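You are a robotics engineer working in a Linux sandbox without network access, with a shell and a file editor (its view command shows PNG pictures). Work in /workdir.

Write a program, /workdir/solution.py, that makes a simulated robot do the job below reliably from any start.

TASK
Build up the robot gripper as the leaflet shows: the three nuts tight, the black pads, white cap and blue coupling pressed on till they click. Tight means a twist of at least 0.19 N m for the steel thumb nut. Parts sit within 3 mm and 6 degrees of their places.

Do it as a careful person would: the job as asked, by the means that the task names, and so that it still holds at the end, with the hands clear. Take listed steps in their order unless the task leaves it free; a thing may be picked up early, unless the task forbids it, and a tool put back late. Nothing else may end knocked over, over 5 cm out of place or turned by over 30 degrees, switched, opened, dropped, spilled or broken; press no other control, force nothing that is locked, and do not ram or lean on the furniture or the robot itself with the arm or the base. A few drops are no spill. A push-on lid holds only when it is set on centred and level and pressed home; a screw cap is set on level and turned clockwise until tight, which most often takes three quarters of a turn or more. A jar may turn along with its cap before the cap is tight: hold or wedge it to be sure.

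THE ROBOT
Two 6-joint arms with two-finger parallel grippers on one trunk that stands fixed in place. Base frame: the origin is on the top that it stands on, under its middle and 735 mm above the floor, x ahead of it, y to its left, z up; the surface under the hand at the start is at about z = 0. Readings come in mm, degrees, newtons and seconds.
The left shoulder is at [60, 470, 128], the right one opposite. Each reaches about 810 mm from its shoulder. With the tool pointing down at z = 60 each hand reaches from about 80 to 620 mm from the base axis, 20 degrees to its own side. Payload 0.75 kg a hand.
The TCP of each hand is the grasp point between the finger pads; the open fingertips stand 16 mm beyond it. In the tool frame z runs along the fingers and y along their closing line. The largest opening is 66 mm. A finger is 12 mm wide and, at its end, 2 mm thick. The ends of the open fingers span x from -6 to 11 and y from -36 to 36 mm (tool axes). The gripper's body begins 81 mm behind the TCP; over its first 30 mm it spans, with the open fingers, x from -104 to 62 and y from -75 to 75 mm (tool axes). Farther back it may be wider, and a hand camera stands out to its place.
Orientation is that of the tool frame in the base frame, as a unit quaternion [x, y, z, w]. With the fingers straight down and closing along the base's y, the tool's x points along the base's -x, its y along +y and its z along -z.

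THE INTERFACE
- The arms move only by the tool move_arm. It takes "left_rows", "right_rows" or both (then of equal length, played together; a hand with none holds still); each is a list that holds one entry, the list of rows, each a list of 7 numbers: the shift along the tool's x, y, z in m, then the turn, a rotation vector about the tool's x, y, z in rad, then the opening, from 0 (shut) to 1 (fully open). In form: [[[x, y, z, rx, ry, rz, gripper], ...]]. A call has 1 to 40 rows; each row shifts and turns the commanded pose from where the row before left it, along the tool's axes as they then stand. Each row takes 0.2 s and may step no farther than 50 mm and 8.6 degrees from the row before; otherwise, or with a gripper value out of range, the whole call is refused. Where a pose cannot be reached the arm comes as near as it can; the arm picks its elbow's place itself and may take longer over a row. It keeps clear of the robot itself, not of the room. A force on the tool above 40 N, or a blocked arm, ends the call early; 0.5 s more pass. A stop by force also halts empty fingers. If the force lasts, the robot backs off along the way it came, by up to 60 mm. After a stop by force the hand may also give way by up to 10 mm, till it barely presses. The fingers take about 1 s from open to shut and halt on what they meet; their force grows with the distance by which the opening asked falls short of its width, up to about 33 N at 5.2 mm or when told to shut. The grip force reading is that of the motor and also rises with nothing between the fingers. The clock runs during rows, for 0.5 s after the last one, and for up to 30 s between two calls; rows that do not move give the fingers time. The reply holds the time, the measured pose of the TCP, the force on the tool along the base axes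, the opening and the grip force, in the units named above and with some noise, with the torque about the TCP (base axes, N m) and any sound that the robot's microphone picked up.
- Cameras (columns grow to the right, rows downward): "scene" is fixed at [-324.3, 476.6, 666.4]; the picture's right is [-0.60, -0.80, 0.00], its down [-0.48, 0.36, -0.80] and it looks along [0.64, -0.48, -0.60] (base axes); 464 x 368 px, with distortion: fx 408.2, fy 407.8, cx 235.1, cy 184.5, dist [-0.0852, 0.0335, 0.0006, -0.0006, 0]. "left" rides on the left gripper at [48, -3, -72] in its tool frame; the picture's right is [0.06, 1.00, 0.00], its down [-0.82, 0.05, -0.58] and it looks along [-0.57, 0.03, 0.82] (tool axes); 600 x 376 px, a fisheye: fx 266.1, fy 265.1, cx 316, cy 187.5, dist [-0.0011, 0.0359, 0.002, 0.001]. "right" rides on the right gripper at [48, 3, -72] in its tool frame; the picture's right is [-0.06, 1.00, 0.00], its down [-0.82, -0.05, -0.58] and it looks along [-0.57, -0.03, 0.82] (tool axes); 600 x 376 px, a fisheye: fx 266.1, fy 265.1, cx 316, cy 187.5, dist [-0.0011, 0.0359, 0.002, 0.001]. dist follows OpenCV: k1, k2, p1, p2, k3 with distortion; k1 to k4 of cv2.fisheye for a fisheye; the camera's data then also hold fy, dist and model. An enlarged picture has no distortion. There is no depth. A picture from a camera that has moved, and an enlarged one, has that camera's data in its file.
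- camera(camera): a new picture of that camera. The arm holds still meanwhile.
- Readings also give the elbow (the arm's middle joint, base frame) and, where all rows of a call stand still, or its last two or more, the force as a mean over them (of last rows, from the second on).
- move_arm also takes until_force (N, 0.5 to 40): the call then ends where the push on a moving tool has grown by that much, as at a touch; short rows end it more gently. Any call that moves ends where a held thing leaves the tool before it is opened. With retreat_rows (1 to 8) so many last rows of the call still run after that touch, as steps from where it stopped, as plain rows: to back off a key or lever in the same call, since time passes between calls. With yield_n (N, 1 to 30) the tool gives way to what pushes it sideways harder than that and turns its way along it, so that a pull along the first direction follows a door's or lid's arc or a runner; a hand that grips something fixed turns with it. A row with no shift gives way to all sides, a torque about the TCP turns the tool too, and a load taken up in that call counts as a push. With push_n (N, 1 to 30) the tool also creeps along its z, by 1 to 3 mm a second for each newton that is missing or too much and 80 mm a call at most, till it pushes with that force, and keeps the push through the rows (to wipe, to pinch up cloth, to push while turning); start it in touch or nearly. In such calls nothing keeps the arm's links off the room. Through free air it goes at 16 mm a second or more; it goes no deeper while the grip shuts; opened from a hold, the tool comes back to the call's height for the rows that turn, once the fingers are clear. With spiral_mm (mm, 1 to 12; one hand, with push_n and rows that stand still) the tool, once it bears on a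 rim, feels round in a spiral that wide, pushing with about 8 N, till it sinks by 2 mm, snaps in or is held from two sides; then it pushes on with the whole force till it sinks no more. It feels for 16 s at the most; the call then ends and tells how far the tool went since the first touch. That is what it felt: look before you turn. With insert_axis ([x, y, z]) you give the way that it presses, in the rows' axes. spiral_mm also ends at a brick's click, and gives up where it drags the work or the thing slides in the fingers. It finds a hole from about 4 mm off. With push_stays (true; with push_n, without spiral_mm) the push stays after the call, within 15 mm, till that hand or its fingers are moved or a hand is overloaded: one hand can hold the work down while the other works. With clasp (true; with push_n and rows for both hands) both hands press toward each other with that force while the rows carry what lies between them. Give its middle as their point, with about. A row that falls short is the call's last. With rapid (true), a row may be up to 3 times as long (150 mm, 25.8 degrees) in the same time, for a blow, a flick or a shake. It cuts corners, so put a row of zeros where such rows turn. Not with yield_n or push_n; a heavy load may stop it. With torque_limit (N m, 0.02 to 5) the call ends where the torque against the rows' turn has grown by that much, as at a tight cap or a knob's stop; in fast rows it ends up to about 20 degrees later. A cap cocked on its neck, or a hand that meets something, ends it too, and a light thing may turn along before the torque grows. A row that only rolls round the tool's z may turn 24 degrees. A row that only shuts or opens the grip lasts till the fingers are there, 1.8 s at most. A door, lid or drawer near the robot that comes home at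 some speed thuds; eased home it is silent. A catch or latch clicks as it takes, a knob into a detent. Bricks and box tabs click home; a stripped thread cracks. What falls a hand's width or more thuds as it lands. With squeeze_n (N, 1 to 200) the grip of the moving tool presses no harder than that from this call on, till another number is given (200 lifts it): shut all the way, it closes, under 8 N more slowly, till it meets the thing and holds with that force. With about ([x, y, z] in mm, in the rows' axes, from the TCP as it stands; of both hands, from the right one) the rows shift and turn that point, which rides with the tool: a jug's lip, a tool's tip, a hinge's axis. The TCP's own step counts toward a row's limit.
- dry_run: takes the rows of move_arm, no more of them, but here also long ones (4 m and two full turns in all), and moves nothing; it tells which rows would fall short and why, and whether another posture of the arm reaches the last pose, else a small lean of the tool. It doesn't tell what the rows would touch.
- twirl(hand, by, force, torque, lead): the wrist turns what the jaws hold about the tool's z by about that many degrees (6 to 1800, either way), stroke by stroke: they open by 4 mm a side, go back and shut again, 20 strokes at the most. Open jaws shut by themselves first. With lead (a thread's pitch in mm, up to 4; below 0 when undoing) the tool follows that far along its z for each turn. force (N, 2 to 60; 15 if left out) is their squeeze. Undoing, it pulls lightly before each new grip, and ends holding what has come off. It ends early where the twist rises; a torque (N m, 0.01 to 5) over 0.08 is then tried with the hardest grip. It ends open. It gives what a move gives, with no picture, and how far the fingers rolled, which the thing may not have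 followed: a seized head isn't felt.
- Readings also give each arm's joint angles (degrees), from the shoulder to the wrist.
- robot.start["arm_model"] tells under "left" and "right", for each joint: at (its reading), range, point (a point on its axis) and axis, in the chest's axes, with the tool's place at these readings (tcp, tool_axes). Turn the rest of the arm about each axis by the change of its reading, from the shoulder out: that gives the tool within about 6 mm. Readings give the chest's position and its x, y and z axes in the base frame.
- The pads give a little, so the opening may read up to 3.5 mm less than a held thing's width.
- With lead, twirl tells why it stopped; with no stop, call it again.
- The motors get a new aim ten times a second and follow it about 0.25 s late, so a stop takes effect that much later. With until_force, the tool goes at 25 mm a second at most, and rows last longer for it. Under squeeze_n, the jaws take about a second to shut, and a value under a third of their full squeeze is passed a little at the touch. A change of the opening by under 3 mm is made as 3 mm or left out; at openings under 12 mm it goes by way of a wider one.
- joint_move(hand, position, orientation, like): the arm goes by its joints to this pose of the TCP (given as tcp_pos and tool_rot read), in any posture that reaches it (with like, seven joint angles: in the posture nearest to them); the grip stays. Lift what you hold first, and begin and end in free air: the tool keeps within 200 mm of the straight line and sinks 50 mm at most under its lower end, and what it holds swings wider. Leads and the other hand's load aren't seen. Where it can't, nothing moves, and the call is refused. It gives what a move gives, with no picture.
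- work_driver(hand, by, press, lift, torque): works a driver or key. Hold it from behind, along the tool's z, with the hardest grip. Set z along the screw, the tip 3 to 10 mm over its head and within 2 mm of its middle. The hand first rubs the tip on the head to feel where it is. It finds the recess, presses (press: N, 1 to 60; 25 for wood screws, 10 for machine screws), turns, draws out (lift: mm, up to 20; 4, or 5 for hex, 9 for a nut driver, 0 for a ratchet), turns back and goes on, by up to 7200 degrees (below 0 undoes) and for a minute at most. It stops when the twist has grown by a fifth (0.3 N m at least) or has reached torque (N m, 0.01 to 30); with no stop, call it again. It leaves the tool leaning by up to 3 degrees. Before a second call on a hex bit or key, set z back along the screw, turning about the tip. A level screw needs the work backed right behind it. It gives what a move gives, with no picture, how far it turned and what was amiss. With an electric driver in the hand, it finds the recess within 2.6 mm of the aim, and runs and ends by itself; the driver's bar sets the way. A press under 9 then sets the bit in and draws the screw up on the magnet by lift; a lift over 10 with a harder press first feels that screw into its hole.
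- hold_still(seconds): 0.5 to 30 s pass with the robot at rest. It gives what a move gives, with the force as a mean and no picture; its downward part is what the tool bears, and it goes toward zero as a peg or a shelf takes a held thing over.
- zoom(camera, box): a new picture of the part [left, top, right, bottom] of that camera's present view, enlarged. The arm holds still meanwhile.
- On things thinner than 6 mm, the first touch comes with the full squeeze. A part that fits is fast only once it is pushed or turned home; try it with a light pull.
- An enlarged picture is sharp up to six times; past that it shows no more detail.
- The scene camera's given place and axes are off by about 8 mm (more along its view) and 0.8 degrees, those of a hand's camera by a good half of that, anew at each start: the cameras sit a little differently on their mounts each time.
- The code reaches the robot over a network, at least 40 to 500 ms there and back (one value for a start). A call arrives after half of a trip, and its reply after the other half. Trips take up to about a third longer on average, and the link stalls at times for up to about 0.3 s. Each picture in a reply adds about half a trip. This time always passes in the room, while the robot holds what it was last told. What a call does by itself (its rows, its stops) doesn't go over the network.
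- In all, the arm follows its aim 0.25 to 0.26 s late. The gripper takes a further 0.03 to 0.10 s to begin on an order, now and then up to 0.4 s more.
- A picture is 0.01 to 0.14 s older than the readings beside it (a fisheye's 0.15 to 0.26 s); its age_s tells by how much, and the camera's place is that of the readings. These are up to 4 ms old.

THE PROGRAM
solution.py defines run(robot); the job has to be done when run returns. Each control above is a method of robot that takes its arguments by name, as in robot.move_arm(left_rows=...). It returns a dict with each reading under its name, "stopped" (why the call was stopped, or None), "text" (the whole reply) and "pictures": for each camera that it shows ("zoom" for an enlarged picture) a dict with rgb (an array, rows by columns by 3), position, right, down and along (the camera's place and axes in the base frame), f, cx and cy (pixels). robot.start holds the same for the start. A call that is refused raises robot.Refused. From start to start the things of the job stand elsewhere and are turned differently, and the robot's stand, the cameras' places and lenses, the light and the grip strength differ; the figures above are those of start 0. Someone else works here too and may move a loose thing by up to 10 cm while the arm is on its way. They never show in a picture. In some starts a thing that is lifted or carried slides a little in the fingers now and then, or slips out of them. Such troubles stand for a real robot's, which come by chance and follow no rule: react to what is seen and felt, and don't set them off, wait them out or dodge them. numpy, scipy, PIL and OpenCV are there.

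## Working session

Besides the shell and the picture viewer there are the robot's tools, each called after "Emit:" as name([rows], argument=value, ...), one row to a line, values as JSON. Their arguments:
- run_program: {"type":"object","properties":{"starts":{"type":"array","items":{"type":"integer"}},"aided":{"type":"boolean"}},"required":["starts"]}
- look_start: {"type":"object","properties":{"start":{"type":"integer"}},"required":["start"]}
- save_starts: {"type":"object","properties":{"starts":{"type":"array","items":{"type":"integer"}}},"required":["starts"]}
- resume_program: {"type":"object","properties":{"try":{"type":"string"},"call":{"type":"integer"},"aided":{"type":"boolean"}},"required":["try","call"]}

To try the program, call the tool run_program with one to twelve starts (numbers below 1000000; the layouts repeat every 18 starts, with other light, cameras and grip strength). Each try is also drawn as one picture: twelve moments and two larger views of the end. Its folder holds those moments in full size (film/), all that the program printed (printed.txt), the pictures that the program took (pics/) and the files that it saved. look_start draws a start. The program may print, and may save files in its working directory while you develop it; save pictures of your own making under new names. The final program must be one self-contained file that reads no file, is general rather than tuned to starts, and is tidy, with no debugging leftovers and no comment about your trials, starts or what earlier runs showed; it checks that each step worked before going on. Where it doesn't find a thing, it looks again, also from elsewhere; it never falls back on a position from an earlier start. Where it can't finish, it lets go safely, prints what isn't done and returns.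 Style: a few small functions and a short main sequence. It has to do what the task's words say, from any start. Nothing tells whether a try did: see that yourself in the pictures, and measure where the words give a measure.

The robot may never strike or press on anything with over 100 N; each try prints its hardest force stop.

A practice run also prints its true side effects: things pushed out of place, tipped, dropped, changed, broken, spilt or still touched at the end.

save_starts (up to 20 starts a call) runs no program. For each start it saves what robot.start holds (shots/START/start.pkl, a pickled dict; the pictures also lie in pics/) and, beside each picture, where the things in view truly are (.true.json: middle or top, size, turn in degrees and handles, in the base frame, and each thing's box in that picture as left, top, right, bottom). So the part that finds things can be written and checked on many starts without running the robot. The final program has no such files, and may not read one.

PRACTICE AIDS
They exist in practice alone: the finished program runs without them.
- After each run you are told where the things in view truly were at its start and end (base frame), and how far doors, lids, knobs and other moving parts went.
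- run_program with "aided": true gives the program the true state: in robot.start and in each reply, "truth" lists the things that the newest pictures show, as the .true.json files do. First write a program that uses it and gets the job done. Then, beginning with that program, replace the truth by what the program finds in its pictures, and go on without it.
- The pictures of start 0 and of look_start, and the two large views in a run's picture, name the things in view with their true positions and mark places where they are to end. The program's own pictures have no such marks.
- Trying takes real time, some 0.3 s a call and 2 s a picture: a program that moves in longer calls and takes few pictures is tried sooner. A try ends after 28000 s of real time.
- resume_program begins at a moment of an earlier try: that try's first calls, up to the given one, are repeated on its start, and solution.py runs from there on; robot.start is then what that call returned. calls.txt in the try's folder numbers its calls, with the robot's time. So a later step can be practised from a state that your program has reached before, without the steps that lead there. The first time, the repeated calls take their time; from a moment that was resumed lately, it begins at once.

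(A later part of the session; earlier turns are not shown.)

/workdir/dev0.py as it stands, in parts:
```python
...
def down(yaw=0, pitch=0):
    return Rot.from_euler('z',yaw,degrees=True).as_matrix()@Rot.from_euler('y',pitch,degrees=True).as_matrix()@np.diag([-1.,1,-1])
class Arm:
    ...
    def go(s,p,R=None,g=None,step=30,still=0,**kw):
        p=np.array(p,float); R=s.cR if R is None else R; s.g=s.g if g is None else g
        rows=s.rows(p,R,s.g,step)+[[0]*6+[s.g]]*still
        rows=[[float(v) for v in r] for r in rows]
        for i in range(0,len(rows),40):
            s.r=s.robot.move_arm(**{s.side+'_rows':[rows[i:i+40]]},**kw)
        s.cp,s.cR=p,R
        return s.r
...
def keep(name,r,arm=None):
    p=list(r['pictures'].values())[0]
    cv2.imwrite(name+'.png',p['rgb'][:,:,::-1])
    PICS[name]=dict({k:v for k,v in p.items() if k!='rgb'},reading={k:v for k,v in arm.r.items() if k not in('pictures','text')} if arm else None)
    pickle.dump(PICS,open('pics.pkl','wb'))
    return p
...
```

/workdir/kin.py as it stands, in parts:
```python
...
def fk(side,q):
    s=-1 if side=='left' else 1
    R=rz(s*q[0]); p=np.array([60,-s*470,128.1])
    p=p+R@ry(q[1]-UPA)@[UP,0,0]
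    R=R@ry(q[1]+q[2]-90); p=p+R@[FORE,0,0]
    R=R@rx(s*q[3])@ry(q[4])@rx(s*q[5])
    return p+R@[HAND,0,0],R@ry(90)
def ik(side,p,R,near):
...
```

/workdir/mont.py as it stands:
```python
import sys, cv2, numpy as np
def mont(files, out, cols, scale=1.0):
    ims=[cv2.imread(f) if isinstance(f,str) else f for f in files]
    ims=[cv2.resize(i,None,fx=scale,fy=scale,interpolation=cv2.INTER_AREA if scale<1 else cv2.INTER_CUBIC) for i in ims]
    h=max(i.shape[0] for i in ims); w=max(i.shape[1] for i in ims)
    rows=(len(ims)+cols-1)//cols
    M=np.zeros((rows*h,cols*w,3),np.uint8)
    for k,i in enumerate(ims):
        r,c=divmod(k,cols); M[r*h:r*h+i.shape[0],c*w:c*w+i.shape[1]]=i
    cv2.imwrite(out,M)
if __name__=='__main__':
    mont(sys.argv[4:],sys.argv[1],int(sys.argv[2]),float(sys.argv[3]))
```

```bash
cd /workdir; mkdir -p src; cat > src/a_geometry.py <<'E'
# ---------------------------------------------------------------- geometry
# Lengths are in mm and angles in degrees; a pose is a 4 x 4 matrix.

def unit(v):
    v = np.asarray(v, float)
    return v / (np.linalg.norm(v, axis=-1, keepdims=True) + 1e-12)


def turn(vector):
    pose = np.eye(4)
    pose[:3, :3] = cv2.Rodrigues(np.radians(np.asarray(vector, float)))[0]
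    return pose


def rx(angle):
    return turn([angle, 0, 0])


def ry(angle):
    return turn([0, angle, 0])


def rz(angle):
    return turn([0, 0, angle])


def shift(x=0.0, y=0.0, z=0.0):
    pose = np.eye(4)
    pose[:3, 3] = x, y, z
    return pose


def nudge(six):
    """The pose that a shift and a rotation vector make."""
    pose = turn(six[3:])
    pose[:3, 3] = six[:3]
    return pose


def six_of(pose):
    return np.r_[pose[:3, 3], Rotation.from_matrix(pose[:3, :3]).as_rotvec(degrees=True)]


def inv(pose):
    out = np.eye(4)
    out[:3, :3] = pose[:3, :3].T
    out[:3, 3] = -pose[:3, :3].T @ pose[:3, 3]
    return out


def apply(pose, points):
    return np.asarray(points, float) @ pose[:3, :3].T + pose[:3, 3]


def yaw_of(pose):
    return np.degrees(np.arctan2(pose[1, 0], pose[0, 0]))


def wrap(angle, period=360.0):
    return (angle + period / 2) % period - period / 2


def angle_between(a, b):
    return np.degrees(np.arccos(np.clip(unit(a) @ unit(b), -1, 1)))


def distance(a, b):
    return np.linalg.norm(a[:3, 3] - b[:3, 3])


E
cat > src/c_vision.py <<'E'
# ---------------------------------------------------------------- fitting shapes to pictures

class View:
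    """An enlarged picture, the pose of its camera and the solids that may hide things in it."""

    def __init__(self, picture, pose, screens=()):
        self.rgb = picture["rgb"]
        self.f, self.centre = picture["f"], np.array([picture["cx"], picture["cy"]])
        self.pose, self.screens = pose, list(screens)
        self.tone = np.log(self.rgb.astype(np.float32) + 20)
        self.cache = {}

    def project(self, points):
        local = apply(inv(self.pose), points)
        return self.centre + self.f * local[..., :2] / np.maximum(local[..., 2:], 1.0)

    def on_plane(self, pixels, height):
        pixels = np.asarray(pixels, float)
        rays = np.concatenate([(pixels - self.centre) / self.f, np.ones(pixels.shape[:-1] + (1,))], -1)
        rays = rays @ self.pose[:3, :3].T
        return self.pose[:3, 3] + rays * (height - self.pose[2, 3]) / np.minimum(rays[..., 2:], -1e-3)

    def slopes(self, sigma):
        """The colour gradient's tensor (xx, xy, yy) at one scale."""
        if sigma not in self.cache:
            smooth = cv2.GaussianBlur(self.tone, (0, 0), sigma)
            gx = cv2.Sobel(smooth, cv2.CV_32F, 1, 0, scale=sigma / 8)
            gy = cv2.Sobel(smooth, cv2.CV_32F, 0, 1, scale=sigma / 8)
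            self.cache[sigma] = np.dstack([(a * b).mean(2) for a, b in ((gx, gx), (gx, gy), (gy, gy))])
        return self.cache[sigma]

    def edges(self, blur):
        """How surely an edge of each of 12 directions passes near each pixel."""
        key = ("edges", blur)
        if key not in self.cache:
            if blur:
                size = 2 * int(round(blur * 0.6)) + 1
                disc = cv2.getStructuringElement(cv2.MORPH_RECT, (size, size))
                maps = [cv2.GaussianBlur(cv2.dilate(m, disc), (0, 0), blur * 0.7) for m in self.edges(0)]
            else:
                xx, xy, yy = cv2.split(self.slopes(1.3))
                total = xx + yy + 1e-9
                strength = total / (total + EDGE_STEP ** 2)
                c, s = (xx - yy) / total, 2 * xy / total
                maps = [strength * np.maximum(c * np.cos(a) + s * np.sin(a), 0) ** 3
                        for a in np.arange(12, dtype=np.float32) * np.float32(np.pi / 6)]
            self.cache[key] = np.array(maps)
        return self.cache[key]


EDGE_STEP = 0.018


def blocked(points, eye, planes):
    """Which points the convex solid (rows of n, d with n x <= d) hides from the eye."""
    rate = (eye - points) @ planes[:, :3].T
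    room = planes[:, 3] - 0.15 - points @ planes[:, :3].T
    t = room / np.where(np.abs(rate) < 1e-9, 1e-9, rate)
    enter = np.where(rate < 0, t, 0).max(1)
    leave = np.where(rate >= 0, t, 1).min(1)
    return enter < leave


class Outline:
    """The edge points of a shape that a view can see, and how they move with the shape's pose."""

    def __init__(self, view, shape, pose):
        self.view = view
        eye = apply(inv(pose), view.pose[:3, 3])
        points, tangents = shape.edges_from(eye)
        world = apply(pose, points)
        pixels = view.project(world)
        seen = (pixels > 4).all(1) & (pixels < np.array(view.rgb.shape[1::-1]) - 5).all(1)
        self.own = ~np.any([blocked(points, eye, planes) for planes in shape.solids], 0)
        seen &= self.own
        for other, where in view.screens:
            back = inv(where)
            for planes in other.solids:
                seen[seen] = ~blocked(apply(back, world[seen]), apply(back, view.pose[:3, 3]), planes)
        self.seen = seen
        self.points, self.pixels = points[seen], pixels[seen]
        along = unit(view.project(apply(pose, self.points + 0.1 * tangents[seen])) - self.pixels)
        self.normals = along[:, ::-1] * [1, -1]
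        self.sector = np.round(np.arctan2(self.normals[:, 1], self.normals[:, 0]) * 12 / np.pi).astype(int) % 12
        self.motion = np.stack([(view.project(apply(pose @ nudge(step), self.points)) - self.pixels) / 0.01
                                for step in np.eye(6) * 0.01], -1)

    def support(self, steps, blur):
        """Per step of the pose and per point: how well the picture shows that edge."""
        maps = self.view.edges(blur)
        u = np.rint(self.pixels[:, 0] + steps @ self.motion[:, 0].T).astype(int).clip(0, maps.shape[2] - 1)
        v = np.rint(self.pixels[:, 1] + steps @ self.motion[:, 1].T).astype(int).clip(0, maps.shape[1] - 1)
        return maps[self.sector, v, u]

    def offsets(self, reach):
        """Per point: the distance in pixels to the likeliest edge across it, and its weight."""
        span = np.arange(-reach - 1, reach + 1.01, 0.5)
        at = (self.pixels[:, None] + span[None, :, None] * self.normals[:, None]).astype(np.float32)
        tensor = cv2.remap(self.view.slopes(1.0), at[..., 0], at[..., 1], cv2.INTER_CUBIC,
                           borderMode=cv2.BORDER_REPLICATE)
        nx, ny = self.normals[:, :1], self.normals[:, 1:]
        power = np.maximum(tensor[..., 0] * nx * nx + 2 * tensor[..., 1] * nx * ny + tensor[..., 2] * ny * ny, 0)
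        straight = power / (np.abs(tensor[..., 0] + tensor[..., 2]) + 1e-9)
        size = np.sqrt(power)
        left, mid, right = size[:, :-2], size[:, 1:-1], size[:, 2:]
        weight = (mid > left) * (mid >= right) * (power / (power + EDGE_STEP ** 2) * straight ** 3)[:, 1:-1]
        best = (weight * np.exp(-(span[1:-1] / reach) ** 2)).argmax(1)
        rows = np.arange(len(best))
        a, b, c = left[rows, best], mid[rows, best], right[rows, best]
        return span[1:-1][best] + 0.25 * (a - c) / np.minimum(a - 2 * b + c, -1e-9), weight[rows, best]


def outlines_of(views, shape, pose):
    return [o for o in (Outline(view, shape, pose) for view in views) if len(o.points) > 5]


def match(views, shape, pose):
    """The share of the shape's visible edges that the pictures bear out."""
    found = [o.support(np.zeros((1, 6)), 1.5)[0] for o in outlines_of(views, shape, pose)]
    return float(np.concatenate(found).mean()) if found else 0.0


def search(views, shape, guess, spread):
    """Coarse to fine random search within the spread (6 x 6, a root of the covariance) of a guess."""
    random = np.random.default_rng(0)
    mean, root = np.zeros(6), np.eye(6)
    for _ in range(7):
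        outlines = outlines_of(views, shape, guess @ nudge(spread @ mean))
        if not outlines:
            break
        wobble = np.mean([np.sqrt(((o.motion @ spread @ root) ** 2).sum((1, 2)).mean()) for o in outlines])
        blur = next((b for b in (12, 6, 3) if wobble > 3 * b), 1.5)
        tries = random.standard_normal((1200, 6)) @ root.T
        tries[0] = 0
        score = np.concatenate([o.support(tries @ spread.T, blur) for o in outlines], 1).mean(1)
        best = tries[np.argsort(0.002 * ((mean + tries) ** 2).sum(1) - score)[:30]]
        centre = best[:8].mean(0)
        root = np.linalg.cholesky((best - centre).T @ (best - centre) / 20 + 0.03 * root @ root.T)
        mean = mean + centre
        if wobble < 2:
            break
    return guess @ nudge(spread @ mean)


def polish(views, shape, pose, guess, spread):
    """Least squares on the distances to the edges; gives the pose and what the pictures tell of it."""
    prior = np.linalg.inv(spread @ spread.T)
    told = np.zeros((6, 6))
    for reach, scale in ((5, 2.0), (3, 1.0), (2.5, 0.7), (2.5, 0.6)):
        outlines = outlines_of(views, shape, pose)
        if not outlines:
            break
        gaps, weights = (np.concatenate(x) for x in zip(*[o.offsets(reach) for o in outlines]))
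        slope = np.concatenate([np.einsum("ni,nij->nj", o.normals, o.motion) for o in outlines])
        so_far, step = six_of(inv(guess) @ pose), np.zeros(6)
        for _ in range(6):
            w = 0.3 * weights / (1 + ((gaps - slope @ step) / scale) ** 2) ** 2
            told = slope.T @ (slope * w[:, None])
            step = np.linalg.solve(told + prior, slope.T @ (w * gaps) - prior @ so_far)
        pose = pose @ nudge(step)
    return pose, told


def fit(views, shape, guess, sigma, frame=None):
    """The pose near a guess at which the shape suits the pictures best, its match and its information.

    sigma holds the guess's six uncertainties, along the axes of frame (else the shape's own)."""
    spread = np.diag(np.asarray(sigma, float))
    if frame is not None:
        spread = np.kron(np.eye(2), guess[:3, :3].T @ frame[:3, :3]) @ spread
    pose, told = polish(views, shape, search(views, shape, guess, spread), guess, spread)
    return pose, match(views, shape, pose), told


E
cat > src/b_shapes.py <<'E'
# ---------------------------------------------------------------- shapes

class Shape:
    """Edges to look for in pictures, and convex solids that hide things or stand in the way."""

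    def __init__(self, pitch=1.0):
        self.pitch = pitch
        self.points, self.tangents = np.zeros((0, 3)), np.zeros((0, 3))
        self.solids, self.rods = [], []

    def add(self, points, tangents):
        self.points = np.vstack([self.points, points])
        self.tangents = np.vstack([self.tangents, tangents])
        return self

    def line(self, a, b):
        a, b = np.array(a, float), np.array(b, float)
        count = max(2, int(np.linalg.norm(b - a) / self.pitch))
        share = (np.arange(count)[:, None] + 1) / (count + 1)
        return self.add(a + share * (b - a), np.tile(unit(b - a), (count, 1)))

    def path(self, corners, z, pose=np.eye(4)):
        corners = apply(pose, [(x, y, z) for x, y in corners])
        for a, b in zip(corners, corners[1:]):
            self.line(a, b)
        return self

    def ring(self, radius, z, x=0.0, y=0.0, first=0.0, last=360.0):
        count = max(12, int(np.radians(last - first) * radius / self.pitch))
        a = np.radians(first + (np.arange(count) + 0.5) * (last - first) / count)
        return self.add(np.c_[x + radius * np.cos(a), y + radius * np.sin(a), np.full(count, z)],
                        np.c_[-np.sin(a), np.cos(a), np.zeros(count)])

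    def hull(self, corners):
        planes = np.unique(ConvexHull(corners).equations.round(5), axis=0)
        self.solids.append(planes * [1, 1, 1, -1])
        return self

    def block(self, xs, ys, zs, pose=np.eye(4)):
        return self.hull(apply(pose, list(itertools.product(xs, ys, zs))))

    def box(self, xs, ys, zs):
        rim = [(xs[i], ys[j]) for i, j in ((0, 0), (1, 0), (1, 1), (0, 1), (0, 0))]
        for x, y in rim[:4]:
            self.line((x, y, zs[0]), (x, y, zs[1]))
        return self.path(rim, zs[0]).path(rim, zs[1]).block(xs, ys, zs)

    def drum(self, radius, low, high, x=0.0, y=0.0):
        a = np.radians(np.arange(0, 360, 15))
        sides = np.c_[np.cos(a), np.sin(a), 0 * a, radius + x * np.cos(a) + y * np.sin(a)]
        sides[:, 3] -= 0.008 * radius
        self.solids.append(np.vstack([sides, [0, 0, 1, high], [0, 0, -1, -low]]))
        return self

    def rod(self, radius, low, high, x=0.0, y=0.0):
        """A drum whose two sides show as edges."""
        self.rods.append((radius, low, high, x, y))
        return self.drum(radius, low, high, x, y)

    def edges_from(self, eye):
        points, tangents = [self.points], [self.tangents]
        for radius, low, high, x, y in self.rods:
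            count = max(2, int((high - low) / self.pitch))
            z = low + (np.arange(count) + 0.5) * (high - low) / count
            off = max(np.hypot(eye[0] - x, eye[1] - y), radius + 0.01)
            for side in (-1, 1):
                a = np.arctan2(eye[1] - y, eye[0] - x) + side * np.arccos(radius / off)
                points.append(np.c_[0 * z + x + radius * np.cos(a), 0 * z + y + radius * np.sin(a), z])
                tangents.append(np.tile([0.0, 0.0, 1.0], (count, 1)))
        return np.vstack(points), np.vstack(tangents)


E
cat > src/0_head.py <<'E'
import itertools

import cv2
import numpy as np
from scipy.optimize import least_squares
from scipy.spatial import ConvexHull
from scipy.spatial.transform import Rotation


E
cat > devlib.py <<'E'
import pickle, sys, time, json, glob
for _f in ['0_head','a_geometry','b_shapes','c_vision']:
    exec(compile(open(f'/workdir/src/{_f}.py').read(),_f,'exec'))
np.set_printoptions(precision=2, suppress=True, linewidth=200)
from mont import mont
def campose(c):
    T=np.eye(4); T[:3,:3]=Rotation.from_matrix(np.array([c['right'],c['down'],c['along']]).T).as_matrix(); T[:3,3]=c['position']; return T
def toolpose(r,side):
    T=np.eye(4); T[:3,:3]=Rotation.from_quat(r[side+'_tool_rot']).as_matrix(); T[:3,3]=r[side+'_tcp_pos']; return T
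def load(run):
    P=pickle.load(open(f'/workdir/runs/{run}/pics.pkl','rb'))
    for k,v in P.items(): v['rgb']=cv2.imread(f'/workdir/runs/{run}/{k}.png')[:,:,::-1].copy()
    return P
def draw(view,items,scale=1,im=None):
    im=view.rgb[:,:,::-1].copy() if im is None else im
    if scale!=1: im=cv2.resize(im,None,fx=scale,fy=scale,interpolation=cv2.INTER_CUBIC)
    for shape,pose,col in items:
        o=Outline(view,shape,pose)
        for u,v in (o.pixels+0.5)*scale-0.5: cv2.circle(im,(int(round(u*8)),int(round(v*8))),6,col,-1,cv2.LINE_AA,3)
    return im
def fingers(w,m=1.5):
    s=Shape()
    for sg in (-1,1):
        pts=[]
        for x0,x1,z,y0,y1 in [(-8,8,17,0,3),(-30,30,-52,2,22),(-30,30,-75,2,22)]:
            for x in (x0-m,x1+m):
                for y in (y0-m,y1+m): pts.append((x,sg*(w/2+y),z+(m if z>0 else 0)))
        s.hull(pts)
    return s
E
cat > t1.py <<'E'
exec(open('devlib.py').read())
def body(p):
    s=Shape(2.0)
    R,w,ri=p['R'],p['w']/2,p['ri']; a=np.degrees(np.arcsin(w/R)); ro=np.sqrt(R*R-w*w)
    for k in range(3):
        M=rz(120*k)
        s.ring(R,0,first=120*k+a+1,last=120*k+120-a-1).path([(ro,w),(ri,w),(ri,-w),(ro,-w)],0,M)
        for sg in (-1,1):
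            x,y,_=apply(M@rz(sg*p['as']),[p['rs'],0,0]); s.ring(p['ds']/2,p['zs'],x,y)
        x,y,_=apply(M,[p['rp'],0,0]); s.ring(p['dp']/2,p['zp'],x,y)
    s.ring(p['dc']/2-p['cc'],p['hc']).rod(p['dc']/2,0,p['hc']-1)
    s.ring(p['dn']/2-p['cn'],p['hn'],-p['rn']).rod(p['dn']/2,0,p['hn']-1,-p['rn'])
    return s
BP=dict(R=80,w=25.6,ri=27.3,rs=68.5,ds=8.5,zs=0.5,rp=43.3,dp=8,zp=-3.7,dc=8,cc=1,hc=43.8,dn=8,cn=1,hn=11,rn=62.6); BP['as']=32
if __name__=='__main__':
    P=load('007_start0'); B=body(BP); ims=[]
    G=shift(277,-14,50)@rz(1.6)
    for k in ['right0','right1','right2','left0','left1','left2']:
        side=k.rstrip('0123456789')
        v=View(P[k],campose(P[k]),[(fingers(66),toolpose(P[k]['reading'],side))])
        t=time.time(); T,m,_=fit([v],B,G,[10,10,10,3,3,3]); print(k,six_of(T),m,time.time()-t)
        ims.append(draw(v,[(B,T,(0,255,0))]))
    mont(ims,'v/a.png',3)
E
python3 t1.py
```

```text
right0 [286.36 -24.    64.09  -1.83  -2.65   1.48] 0.8762108683586121 0.3814811706542969
right1 [293.52 -25.28  64.6   -1.38  -2.38   1.29] 0.9290595650672913 0.29920196533203125
right2 [289.22 -25.14  64.38  -1.3   -2.52   0.89] 0.902760922908783 0.2895388603210449
left0 [282.28 -22.11  62.94  -0.48   0.41  -1.21] 0.8496940732002258 0.25758957862854004
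left1 [276.1  -20.5   57.28   0.67   0.75  -1.26] 0.8531142473220825 0.2439558506011963
left2 [281.49 -22.34  62.34  -0.43   0.36  -1.37] 0.8848423361778259 0.26993775367736816
```

View /workdir/v/a.png

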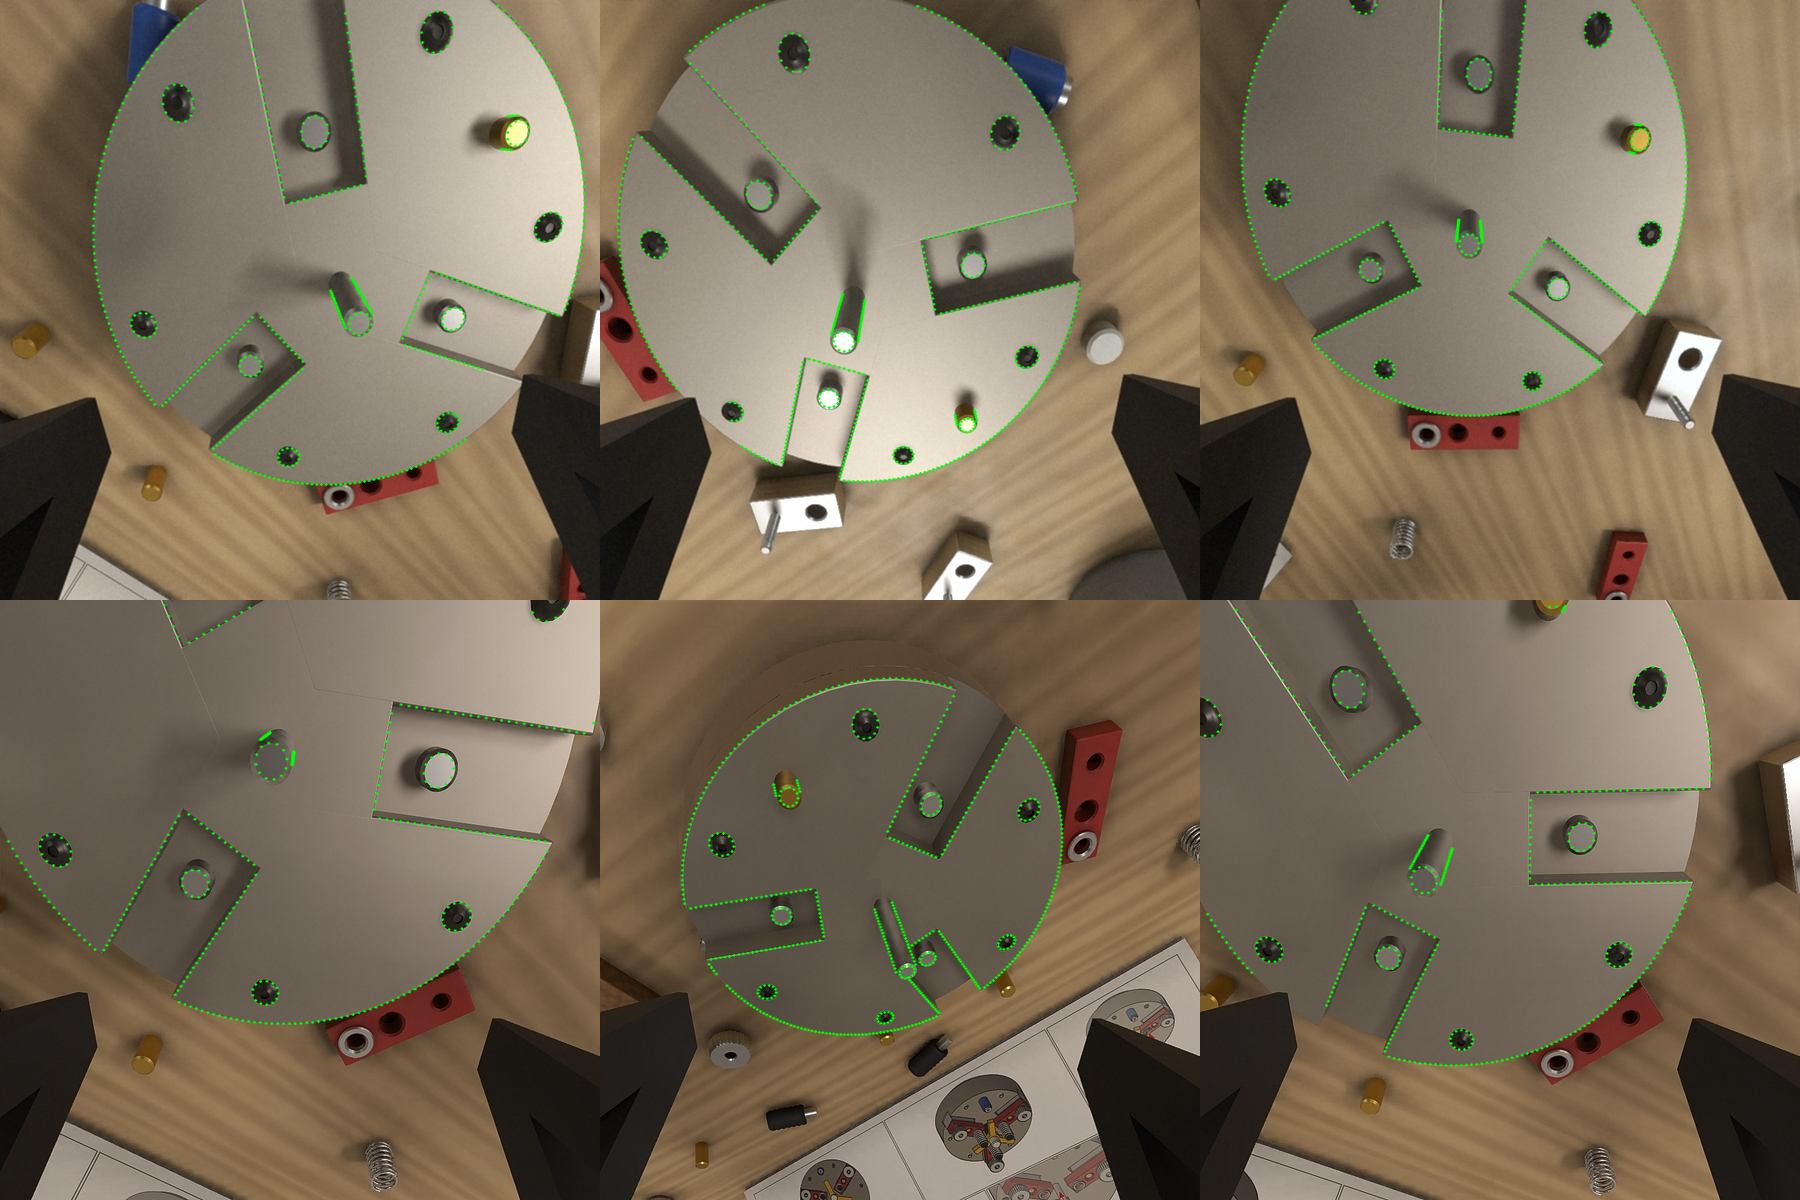

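```bash
cd /workdir; cat >> devlib.py <<'E'
def calib_shape(fn,p,free,obs,iters=4,reach=(4,3,2.5,2.5,2.5,2.5,2.5),psig=None):
    """obs: list of [views, pose, guess, sigma]"""
    p=dict(p); p0=dict(p)
    for it in range(iters):
        S=fn(p); Sd=[fn(dict(p,**{k:p[k]+1e-4})) for k in free]
        H=np.eye(len(free))*1.0; g=np.array([(p0[k]-p[k]) for k in free])*1.0; parts=[]; allr=[]
        for ob in obs:
            views,pose,guess,sig=ob
            A=[];B=[];r=[];w=[]
            for v in views:
                o=Outline(v,S,pose)
                if len(o.points)<6: continue
                d,ww=o.offsets(reach[it]); eye=apply(inv(pose),v.pose[:3,3])
                cols=[]
                for s in Sd:
                    q=s.edges_from(eye)[0]
                    cols.append(((v.project(apply(pose,q[o.seen]))-o.pixels)*o.normals).sum(1)/1e-4 if len(q)==len(o.seen) else np.zeros(len(d)))
                A.append(np.einsum('ni,nij->nj',o.normals,o.motion)); B.append(np.array(cols).T); r.append(d); w.append(ww/(1+(d/(reach[it]*0.5))**2)**2)
            A,B,r,w=map(np.concatenate,(A,B,r,w)); allr.append(r[w>0.3])
            pr=np.diag(1/np.array(sig,float)**2)
            Haa=A.T@(A*w[:,None])+pr; Hab=A.T@(B*w[:,None]); ga=A.T@(w*r)-pr@six_of(inv(guess)@pose)
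            H+=B.T@(B*w[:,None])-Hab.T@np.linalg.solve(Haa,Hab); g+=B.T@(w*r)-Hab.T@np.linalg.solve(Haa,ga)
            parts.append((Haa,Hab,ga))
        dp=np.linalg.solve(H,g)
        for k,x in zip(free,dp): p[k]+=x
        for ob,(Haa,Hab,ga) in zip(obs,parts): ob[1]=ob[1]@nudge(np.linalg.solve(Haa,ga-Hab@dp))
    print('rms',np.concatenate(allr).std(),{k:round(float(v),2) for k,v in p.items()})
    return p
E
cat > t2.py <<'E'
exec(open('t1.py').read().split("if __name__")[0])
obs=[];meta=[]
B=body(BP)
for run,G0 in [('007_start0',shift(284,-22,62)),('007_start1',shift(290,-20,62)),('007_start3',shift(284,-22,62))]:
    P=load(run)
    for side in ('right','left'):
        G=None
        for k in range(26):
            c=P[f'{side}{k}']; v=View(c,campose(c),[(fingers(66),toolpose(c['reading'],side))])
            if G is None:
                best=max((fit([v],B,G0@shift(dx,dy)@rz(a),[12,12,8,2,2,5]) for a in (-24,-12,0,12,24) for dx in (-15,15) for dy in (-15,15)),key=lambda x:x[1]); T,m,_=best
                print(run,side,six_of(T),m)
                if m>0.7: G=T
            else:
                T,m,_=fit([v],B,G,[8,8,6,2,2,2])
                if m<0.7: T,m,_=max((fit([v],B,G@shift(dx,dy),[8,8,6,2,2,2]) for dx in (-6,6) for dy in (-6,6)),key=lambda x:x[1])
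            v.cache={k:x for k,x in v.cache.items() if k==1.0}; v.tone=None
            if m>0.7: obs.append([[v],T,T,[50]*6]); meta.append((run,side,k,{a:b for a,b in c.items() if a!='rgb'}))
            else: print('bad',run,side,k,m)
p=calib_shape(body,BP,[k for k in BP if k!='R'],obs,5)
pickle.dump([(m,ob[1]) for m,ob in zip(meta,obs)],open('cal1.pkl','wb'))
E
time python3 t2.py
```

```text
007_start0 right [286.48 -24.33  63.67  -1.43  -2.62   1.24] 0.8948299288749695
007_start0 left [282.3  -22.13  62.97  -0.49   0.46  -1.2 ] 0.8509699702262878
007_start1 right [285.8  -17.47  54.89   1.04   1.22  -1.07] 0.8573386073112488
007_start1 left [286.08 -18.35  57.59   1.28  -1.85  -3.  ] 0.8686718940734863
007_start3 right [279.75 -23.56  59.05   0.07   2.74   1.17] 0.8475958704948425
007_start3 left [290.98  -5.21  46.2    2.08   0.45   0.4 ] 0.8430845141410828
rms 0.4084079048213592 {'R': 80.0, 'w': 25.57, 'ri': 27.08, 'rs': 68.28, 'ds': 8.76, 'zs': 0.89, 'rp': 43.15, 'dp': 8.02, 'zp': -2.59, 'dc': 8.01, 'cc': 1.04, 'hc': 44.77, 'dn': 7.87, 'cn': 0.94, 'hn': 11.53, 'rn': 62.16, 'as': 32.0}
real	0m57.796s
user	1m33.851s
sys	0m3.284s
```

```bash
cd /workdir; cat > t3.py <<'E'
exec(open('devlib.py').read())
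import kin
D=pickle.load(open('cal1.pkl','rb'))
MOUNT={}
for side in ('right','left'):
    M=np.array([six_of(inv(toolpose(m[3]['reading'],side))@campose(m[3])) for m,T in D if m[1]==side])
    print(side,np.median(M,0).round(3).tolist(),M.std(0)); MOUNT[side]=nudge(np.median(M,0))
def FK(side,q):
    p,R=kin.fk(side,q); T=np.eye(4); T[:3,:3]=R; T[:3,3]=p; return T
def grav(side,q):
    # torque of unit weights at the forearm middle, and at the hand
    out=[]
    for j in range(6):
        d=np.zeros(6); d[j]=0.01
        a,b=FK(side,q+d),FK(side,q-d)
        f=lambda T,z,x=0:apply(T,[x,0,z])[2]
        out.append([-(f(a,-200)-f(b,-200))/np.radians(0.02)/500,-(f(a,-100)-f(a,-200)-f(b,-100)+f(b,-200))/np.radians(0.02)/100,-(f(a,-100,-100)-f(a,-100)-f(b,-100,-100)+f(b,-100))/np.radians(0.02)/100])
    return np.array(out)
rows={}
for m,T in D:
    side=m[1]; C=campose(m[3]); tool=C@inv(MOUNT[side]); q=kin.ik(side,tool[:3,3],tool[:3,:3],None)
    qc=kin.ik(side,*m[3]['reading']['cmd'],None)
    rows.setdefault(m[0],[]).append(dict(side=side,q=q,obs=inv(C)@T,g=grav(side,q),dirn=np.sign(q-m[3]['reading']['q0']),lag=qc-q))
def model(x,r,feat):
    i=0 if r['side']=='right' else 1; n=(len(x)-5)//2; y=x[5+i*n:5+(i+1)*n]
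    dq=y[:6].copy(); k=12
    for f in feat:
        v=f(r); dq+=y[k:k+6]*v; k+=6
    return FK(r['side'],r['q']+dq)@MOUNT[r['side']]@nudge(y[6:12])
def run(feat,name,show=False):
  for runn,R in rows.items():
    def res(x,raw=False):
        B=shift(*x[:3])@rz(x[3]); out=[]
        for r in R:
            O=r['obs'].copy(); O[:3,3]*=1+x[4]/100
            e=inv(B)@model(x,r,feat)@O; out.append(six_of(e))
        out=np.array(out)
        if raw: return out
        return np.r_[(out/[.3,.3,.3,.1,.1,.1]).ravel(),x[5:]/5]
    x0=np.r_[280,-20,55,0,0,np.zeros(2*(12+6*len(feat)))]
    s=least_squares(res,x0,loss='soft_l1',max_nfev=12); e=res(s.x,True)
    print(name,runn,'body',s.x[:5],'rms',e.std(0))
    if show:
        for y in s.x[5:].reshape(2,-1): print('   ',' | '.join(str(z) for z in y.reshape(-1,6)))
if __name__=='__main__':
    run([],'offsets',True)
    run([lambda r:r['g'][:,0]+0.3*r['g'][:,1]*(np.arange(6)>=0)],'grav',True)
    run([lambda r:r['g'][:,0]+0.3*r['g'][:,1],lambda r:r['dirn']],'grav+dir',True)
E
time python3 t3.py
```

```text
right [47.499, 2.859, -71.709, -26.87, -28.519, 90.239] [0.25 0.23 0.17 0.09 0.07 0.06]
left [47.537, -3.065, -70.676, -28.057, -26.449, 83.649] [0.42 0.45 0.26 0.07 0.07 0.06]
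offsets 007_start0 body [282.78 -18.2   58.24   0.09   2.69] rms [0.75 1.14 0.88 0.26 0.35 0.2 ]
    [-0.8  -0.8   0.74  2.76 -0.36 -0.27] | [-1.42  1.96  5.68  0.51 -0.49  0.76]
    [ 0.27 -0.55  0.53 -0.72  0.04  0.6 ] | [ 0.58 -0.71  0.7  -0.07  0.82 -0.73]
offsets 007_start1 body [280.4  -20.4   55.07  -0.43  -0.26] rms [1.17 1.91 0.62 0.39 0.47 0.2 ]
    [ 0.94 -0.22  0.4  -2.03  0.49  0.48] | [ 0.84 -0.06 -0.31  0.12  0.97  0.42]
    [-0.42  0.33  0.27  2.58  0.02  1.21] | [-0.12  0.11  0.33 -0.64  0.23 -1.18]
offsets 007_start3 body [280.71 -20.27  55.3    0.31  -0.68] rms [2.21 3.02 1.   0.39 0.51 0.27]
    [ 1.54  0.36  0.16 -2.44 -1.02  1.29] | [ 0.23 -0.34 -0.1   0.06 -0.32  1.11]
    [ 1.03 -0.83 -0.07 -0.02 -1.06  0.72] | [-0.21 -0.8  -0.59  0.57  0.17 -0.55]
grav 007_start0 body [280.23 -20.    55.22  -0.09   0.7 ] rms [1.76 2.29 1.16 0.94 0.83 0.27]
    [-0.04  0.37  0.13  1.83 -0.2   0.72] | [-0.11  0.09  0.25 -0.48 -0.38  0.72] | [-0.    0.42  0.01 -0.05 -0.05  0.  ]
    [ 0.4   0.34  0.23 -0.38 -0.2   0.77] | [ 0.09 -0.08  0.15 -0.33  0.83 -0.45] | [-0.    0.23  0.15 -0.03 -0.01  0.  ]
grav 007_start1 body [280.27 -20.3   55.03  -0.75  -0.26] rms [1.36 2.03 1.17 0.33 0.42 0.55]
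    [ 0.87 -0.09  0.32 -1.93  0.45  0.02] | [ 0.63 -0.04 -0.22  0.12  1.1   0.15] | [-0.   -0.19  0.3   0.08  0.08 -0.  ]
    [-0.33 -0.06  0.17  2.36 -0.03  1.  ] | [ 0.01  0.09  0.2  -0.47  0.14 -1.13] | [ 0.    0.24 -0.02 -0.03 -0.04  0.  ]
grav 007_start3 body [281.11 -20.29  55.56   0.33  -1.01] rms [1.43 2.72 1.34 0.42 0.46 0.22]
    [ 1.84  0.1   0.35 -2.99 -1.29  1.43] | [ 0.2  -0.61 -0.08 -0.01 -0.42  1.26] | [ 0.    0.16  0.1   0.21 -0.1  -0.  ]
    [ 1.15 -0.72  0.21  0.17 -1.41  0.74] | [-0.39 -1.35 -0.99  0.7   0.23 -0.35] | [ 0.   -0.01 -0.01  0.22  0.01  0.  ]
grav+dir 007_start0 body [280.22 -20.02  55.21  -0.03   0.6 ] rms [1.78 2.02 1.31 0.85 0.82 0.28]
    [-0.09  0.39  0.17  1.83 -0.25  0.81] | [-0.1   0.1   0.25 -0.52 -0.38  0.82] | [ 0.    0.37  0.08 -0.04 -0.03  0.  ] | [-0.02 -0.04 -0.11  0.07  0.11  0.01]
    [ 0.36  0.22  0.15 -0.33 -0.21  0.79] | [ 0.08 -0.08  0.12 -0.3   0.86 -0.45] | [ 0.    0.16  0.09 -0.03 -0.01  0.  ] | [-0.03  0.03 -0.12 -0.01 -0.04  0.02]
grav+dir 007_start1 body [280.21 -20.08  54.99  -0.74  -0.16] rms [1.86 3.09 1.58 0.34 0.72 0.37]
    [ 0.53 -0.09  0.26 -1.12  0.47  0.08] | [ 0.32 -0.02 -0.12  0.19  0.55  0.16] | [-0.   -0.12  0.19  0.03  0.03  0.  ] | [-0.01 -0.01  0.06 -0.04 -0.31 -0.02]
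    [-0.1   0.05  0.15  1.82 -0.05  0.97] | [-0.06  0.06  0.1  -0.24 -0.06 -1.16] | [-0.    0.13  0.07  0.   -0.01 -0.  ] | [ 0.   -0.05  0.03 -0.05  0.05  0.03]
grav+dir 007_start3 body [280.47 -20.2   55.2    0.28  -0.35] rms [2.05 3.42 1.56 0.37 0.67 0.38]
    [ 0.99  0.24 -0.07 -1.52 -0.74  0.99] | [ 0.19 -0.19 -0.07  0.1  -0.24  0.85] | [ 0.    0.21 -0.04  0.08 -0.01 -0.  ] | [-0.01  0.01  0.04 -0.03  0.01  0.09]
    [ 1.13 -0.46 -0.17  0.35 -0.84  0.54] | [-0.15 -0.58 -0.34  0.55  0.16 -0.4 ] | [-0.   -0.35 -0.11  0.04 -0.01  0.  ] | [ 0.23  0.11  0.16 -0.04 -0.1  -0.01]
real	0m21.028s
user	0m26.999s
sys	0m0.060s
```

```bash
cd /workdir; python3 - <<'E'
s=open('t3.py').read()
s=s.replace("s=least_squares(res,x0,loss='soft_l1',max_nfev=12); e=res(s.x,True)","""x=x0
    for it in range(4):
        r0=res(x); J=np.array([(res(x+d)-r0)/1e-3 for d in np.eye(len(x))*1e-3]).T
        w=np.ones(len(r0)) if it<2 else 1/np.sqrt(1+(r0/2)**2); w[-(len(x)-5):]=1
        x=x-np.linalg.lstsq(J*w[:,None],r0*w,rcond=None)[0]
    class s: pass
    s.x=x; e=res(s.x,True); ERR[runn]=e""").replace("rows={}","rows={}; ERR={}")
open('t3.py','w').write(s)
E
time python3 t3.py
```

```text
right [47.499, 2.859, -71.709, -26.87, -28.519, 90.239] [0.25 0.23 0.17 0.09 0.07 0.06]
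left [47.537, -3.065, -70.676, -28.057, -26.449, 83.649] [0.42 0.45 0.26 0.07 0.07 0.06]
offsets 007_start0 body [284.34 -17.86  59.71  -0.    -0.53] rms [0.32 0.45 0.64 0.27 0.35 0.22]
    [-0.95 -0.35 -0.15  2.8   0.21 -0.07] | [-0.94 -0.17 11.13  0.36 -0.36  0.61]
    [ 0.15 -0.42  0.03 -0.8   0.31  0.47] | [ 0.61 -3.11  6.51 -0.05  0.72 -0.68]
offsets 007_start1 body [285.6  -23.06  56.31  -0.26  -0.26] rms [0.34 0.29 0.34 0.14 0.17 0.12]
    [ 0.22  0.2   0.5  -2.08  0.24  0.99] | [ 3.29  1.22 -5.99 -0.15  1.49 -1.07]
    [-0.75  0.04 -0.    2.51 -0.27  1.79] | [-1.67  0.66  4.17 -0.06  0.2  -0.34]
offsets 007_start3 body [289.14 -21.45  57.11   0.06  -0.56] rms [0.45 0.39 0.45 0.19 0.33 0.13]
    [ 0.96  0.22 -0.03 -2.99 -1.22  1.15] | [ 0.24 -1.35  0.13 -0.06 -0.25  0.97]
    [ 0.15 -0.21 -0.06  0.15 -1.93  0.59] | [-1.56 -0.87 -9.81  0.27 -0.38  0.57]
grav 007_start0 body [282.06 -17.64  58.71   0.14  -0.41] rms [0.39 0.41 0.53 0.24 0.34 0.23]
    [-0.72  0.06  1.32  2.8   0.07 -0.01] | [-0.88 -0.78 11.81  0.34 -0.36  0.63] | [-0.   -0.65 -1.83  2.07  0.69 -0.  ]
    [ 0.37 -1.21  1.24 -0.79  0.19  0.71] | [ 0.45 -3.99  7.69 -0.03  0.8  -0.76] | [-0.    0.41 -1.19  1.73  0.24  0.  ]
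grav 007_start1 body [286.3  -22.8   54.4   -0.27  -0.15] rms [0.3  0.29 0.32 0.12 0.18 0.11]
    [ 0.16  0.18 -0.54 -2.05  0.31  0.97] | [ 3.28  0.23 -4.79 -0.18  1.51 -1.08] | [ 0.    0.16  1.39  1.66 -0.05 -0.  ]
    [-0.83 -0.3   0.2   2.5  -0.4   1.75] | [-1.68 -0.05  5.14 -0.06  0.18 -0.29] | [-0.    0.3  -0.09  0.63  0.96  0.  ]
grav 007_start3 body [289.15 -21.15  54.7    0.06  -0.48] rms [0.38 0.3  0.38 0.16 0.33 0.13]
    [ 0.97  0.52 -0.13 -2.96 -1.27  1.17] | [ 0.29 -2.42  1.55 -0.09 -0.24  0.96] | [-0.   -0.26  0.16  2.72  0.35  0.  ]
    [ 0.13 -0.21  1.06  0.16 -2.11  0.58] | [-1.54 -2.   -8.45  0.24 -0.39  0.56] | [-0.   -0.12 -1.35  1.3   1.53  0.  ]
grav+dir 007_start0 body [282.29 -17.46  58.51   0.11  -0.42] rms [0.38 0.37 0.55 0.24 0.33 0.23]
    [-0.74  0.08  1.26  2.8   0.08 -0.  ] | [-0.87 -0.8  11.86  0.34 -0.36  0.62] | [-0.   -0.61 -1.83  1.96  0.72 -0.  ] | [-0.   -0.    0.02  0.    0.01 -0.01]
    [ 0.33 -1.26  1.08 -0.78  0.17  0.69] | [ 0.44 -4.12  8.02 -0.02  0.79 -0.73] | [-0.    0.44 -0.93  1.74  1.17  0.  ] | [ 0.01  0.04  0.07  0.01  0.09 -0.01]
grav+dir 007_start1 body [286.12 -22.73  54.47  -0.26  -0.23] rms [0.26 0.28 0.31 0.12 0.18 0.11]
    [ 0.18  0.21 -0.72 -2.05  0.32  0.97] | [ 3.28  0.2  -4.66 -0.18  1.51 -1.08] | [-0.    0.12  1.69  1.49 -0.37  0.  ] | [ 0.   -0.   -0.03 -0.02 -0.04 -0.02]
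    [-0.82 -0.36  0.25  2.5  -0.4   1.77] | [-1.71 -0.17  5.39 -0.06  0.18 -0.29] | [-0.    0.32 -0.1   0.56  1.12 -0.  ] | [ 0.01 -0.01 -0.02 -0.01 -0.01 -0.02]
grav+dir 007_start3 body [289.11 -21.26  54.54   0.05  -0.59] rms [0.35 0.3  0.36 0.16 0.32 0.12]
    [ 0.97  0.4  -0.12 -2.97 -1.26  1.18] | [ 0.28 -2.66  2.01 -0.09 -0.25  0.98] | [-0.   -0.17  0.21  2.81  0.57 -0.  ] | [ 0.01 -0.   -0.01 -0.01 -0.   -0.06]
    [ 0.14 -0.11  0.78  0.16 -2.08  0.59] | [-1.56 -2.21 -7.98  0.25 -0.39  0.57] | [ 0.   -0.2  -0.98  1.06  1.23  0.  ] | [ 0.    0.04  0.05 -0.03  0.03 -0.02]
real	0m11.174s
user	0m14.813s
sys	0m0.064s
```

```bash
cd /workdir; cat > t4.py <<'E'
exec(open('t3.py').read().split("if __name__")[0])
XS={}
src=open('t3.py').read()
run([],'offsets')
W=np.array([1/.3]*3+[1/.1]*3)
im=np.full((1200,1800,3),255,np.uint8)
for ri,(runn,R) in enumerate(rows.items()):
    for r,e in zip(R,ERR[runn]):
        T=FK(r['side'],r['q']); Bi=shift(-284,20,-56)
        J=np.array([six_of(Bi@FK(r['side'],r['q']+d)@inv(T)@inv(Bi))/0.01 for d in np.eye(6)*0.01]).T
        dq=-np.linalg.solve((J*W[:,None]).T@(J*W[:,None])+np.eye(6)*4,(J*W[:,None]).T@(e*W))
        r['dq']=dq
        row=ri*2+(r['side']=='left')
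        for j in range(6):
            g=r['g'][j,0] if j<3 else (r['g'][j,1] if j<5 else r['g'][j,2])
            if j==0: g=r['dirn'][0]*0.5+np.random.rand()*0.1
            cv2.circle(im,(int(j*300+150+g*140),int(row*200+100-dq[j]*100)),3,(0,0,255) if r['dirn'][j]>0 else (255,0,0),-1)
for j in range(6):
    cv2.line(im,(j*300,0),(j*300,1200),0); cv2.line(im,(j*300+150,0),(j*300+150,1200),(200,200,200)); cv2.line(im,(0,j*200),(1800,j*200),0); cv2.line(im,(0,j*200+100),(1800,j*200+100),(200,200,200))
cv2.imwrite('v/a.png',cv2.resize(im,None,fx=.7,fy=.7,interpolation=cv2.INTER_AREA))
E
python3 t4.py
```

```text
right [47.499, 2.859, -71.709, -26.87, -28.519, 90.239] [0.25 0.23 0.17 0.09 0.07 0.06]
left [47.537, -3.065, -70.676, -28.057, -26.449, 83.649] [0.42 0.45 0.26 0.07 0.07 0.06]
offsets 007_start0 body [284.34 -17.86  59.71  -0.    -0.53] rms [0.32 0.45 0.64 0.27 0.35 0.22]
offsets 007_start1 body [285.6  -23.06  56.31  -0.26  -0.26] rms [0.34 0.29 0.34 0.14 0.17 0.12]
offsets 007_start3 body [289.14 -21.45  57.11   0.06  -0.56] rms [0.45 0.39 0.45 0.19 0.33 0.13]
```

View /workdir/v/a.png

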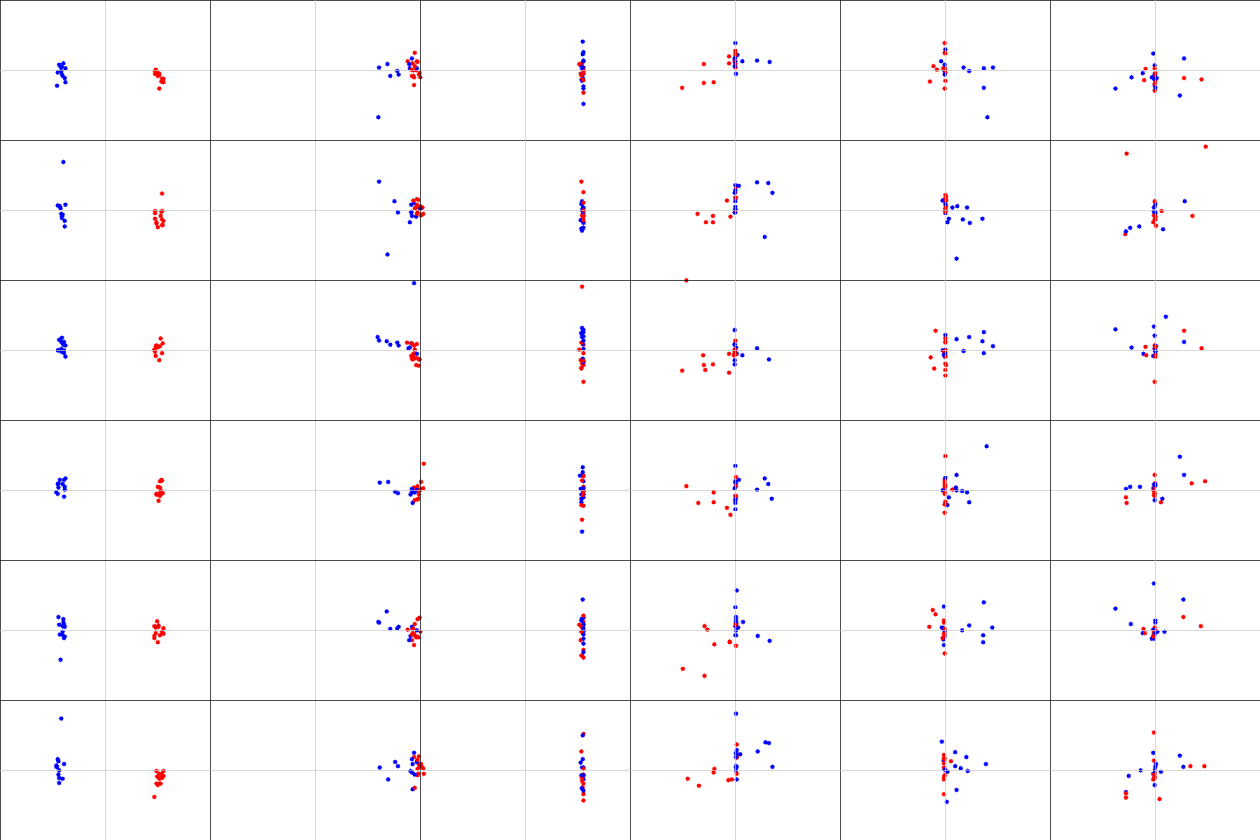

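```bash
cd /workdir; cat kin.py dev0.py > solution.py; cat >> solution.py <<'E'
def run(robot):
    a=Arm(robot,'right'); b=Arm(robot,'left')
    log=open('log.txt','w')
    for arm in (a,b):
        s=1 if arm is a else -1
        arm.go([200,-330*s if s>0 else 200,130],down(s*20))
        for g in (1,0.6,0.3,0.15):
            arm.go(arm.cp,g=g,still=4)
            keep(f'{arm.side}{int(g*100)}',robot.zoom(camera=arm.side,box=[196,40,436,280]),arm)
    b.go([250,300,200],down(),g=1)
    rng=np.random.default_rng(0)
    arm=a; L=[]
    def send(poses):
        rows=[]
        for p,R in poses:
            rows+=arm.rows(p,R,0.5); arm.cp,arm.cR=p,R
        rows=[[float(v) for v in r] for r in rows]
        arm.r=robot.move_arm(right_rows=[rows])
        L.append(dict(mode=mode,poses=poses,r={k:v for k,v in arm.r.items() if k.startswith('right')}))
    arm.go([270,-40,150],down(50),g=0.5)
    for k in range(48):
        mode=k%6
        p=np.array([270,-40,140])+rng.uniform(-25,25,3); R=down(50+rng.uniform(-20,20))
        q=ik('right',p,R,None)
        if mode==0: send([(p,R)])
        elif mode==1: send([(p,R)]*8)
        else:
            A=np.array([0.4,0.7,0.7,0.7,0.7,0.7])*(1 if mode<4 else 1.6)
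            n=1 if mode%2==0 else 2
            seq=[(p,R)]
            for i,f in enumerate([1,-.85,.7,-.58,.46,-.35,.25,-.15]): seq+=[fk('right',q+A*f)]*n
            send(seq+[(p,R)])
    pickle.dump(L,open('L.pkl','wb'))
E

```

```text
(no output)
```

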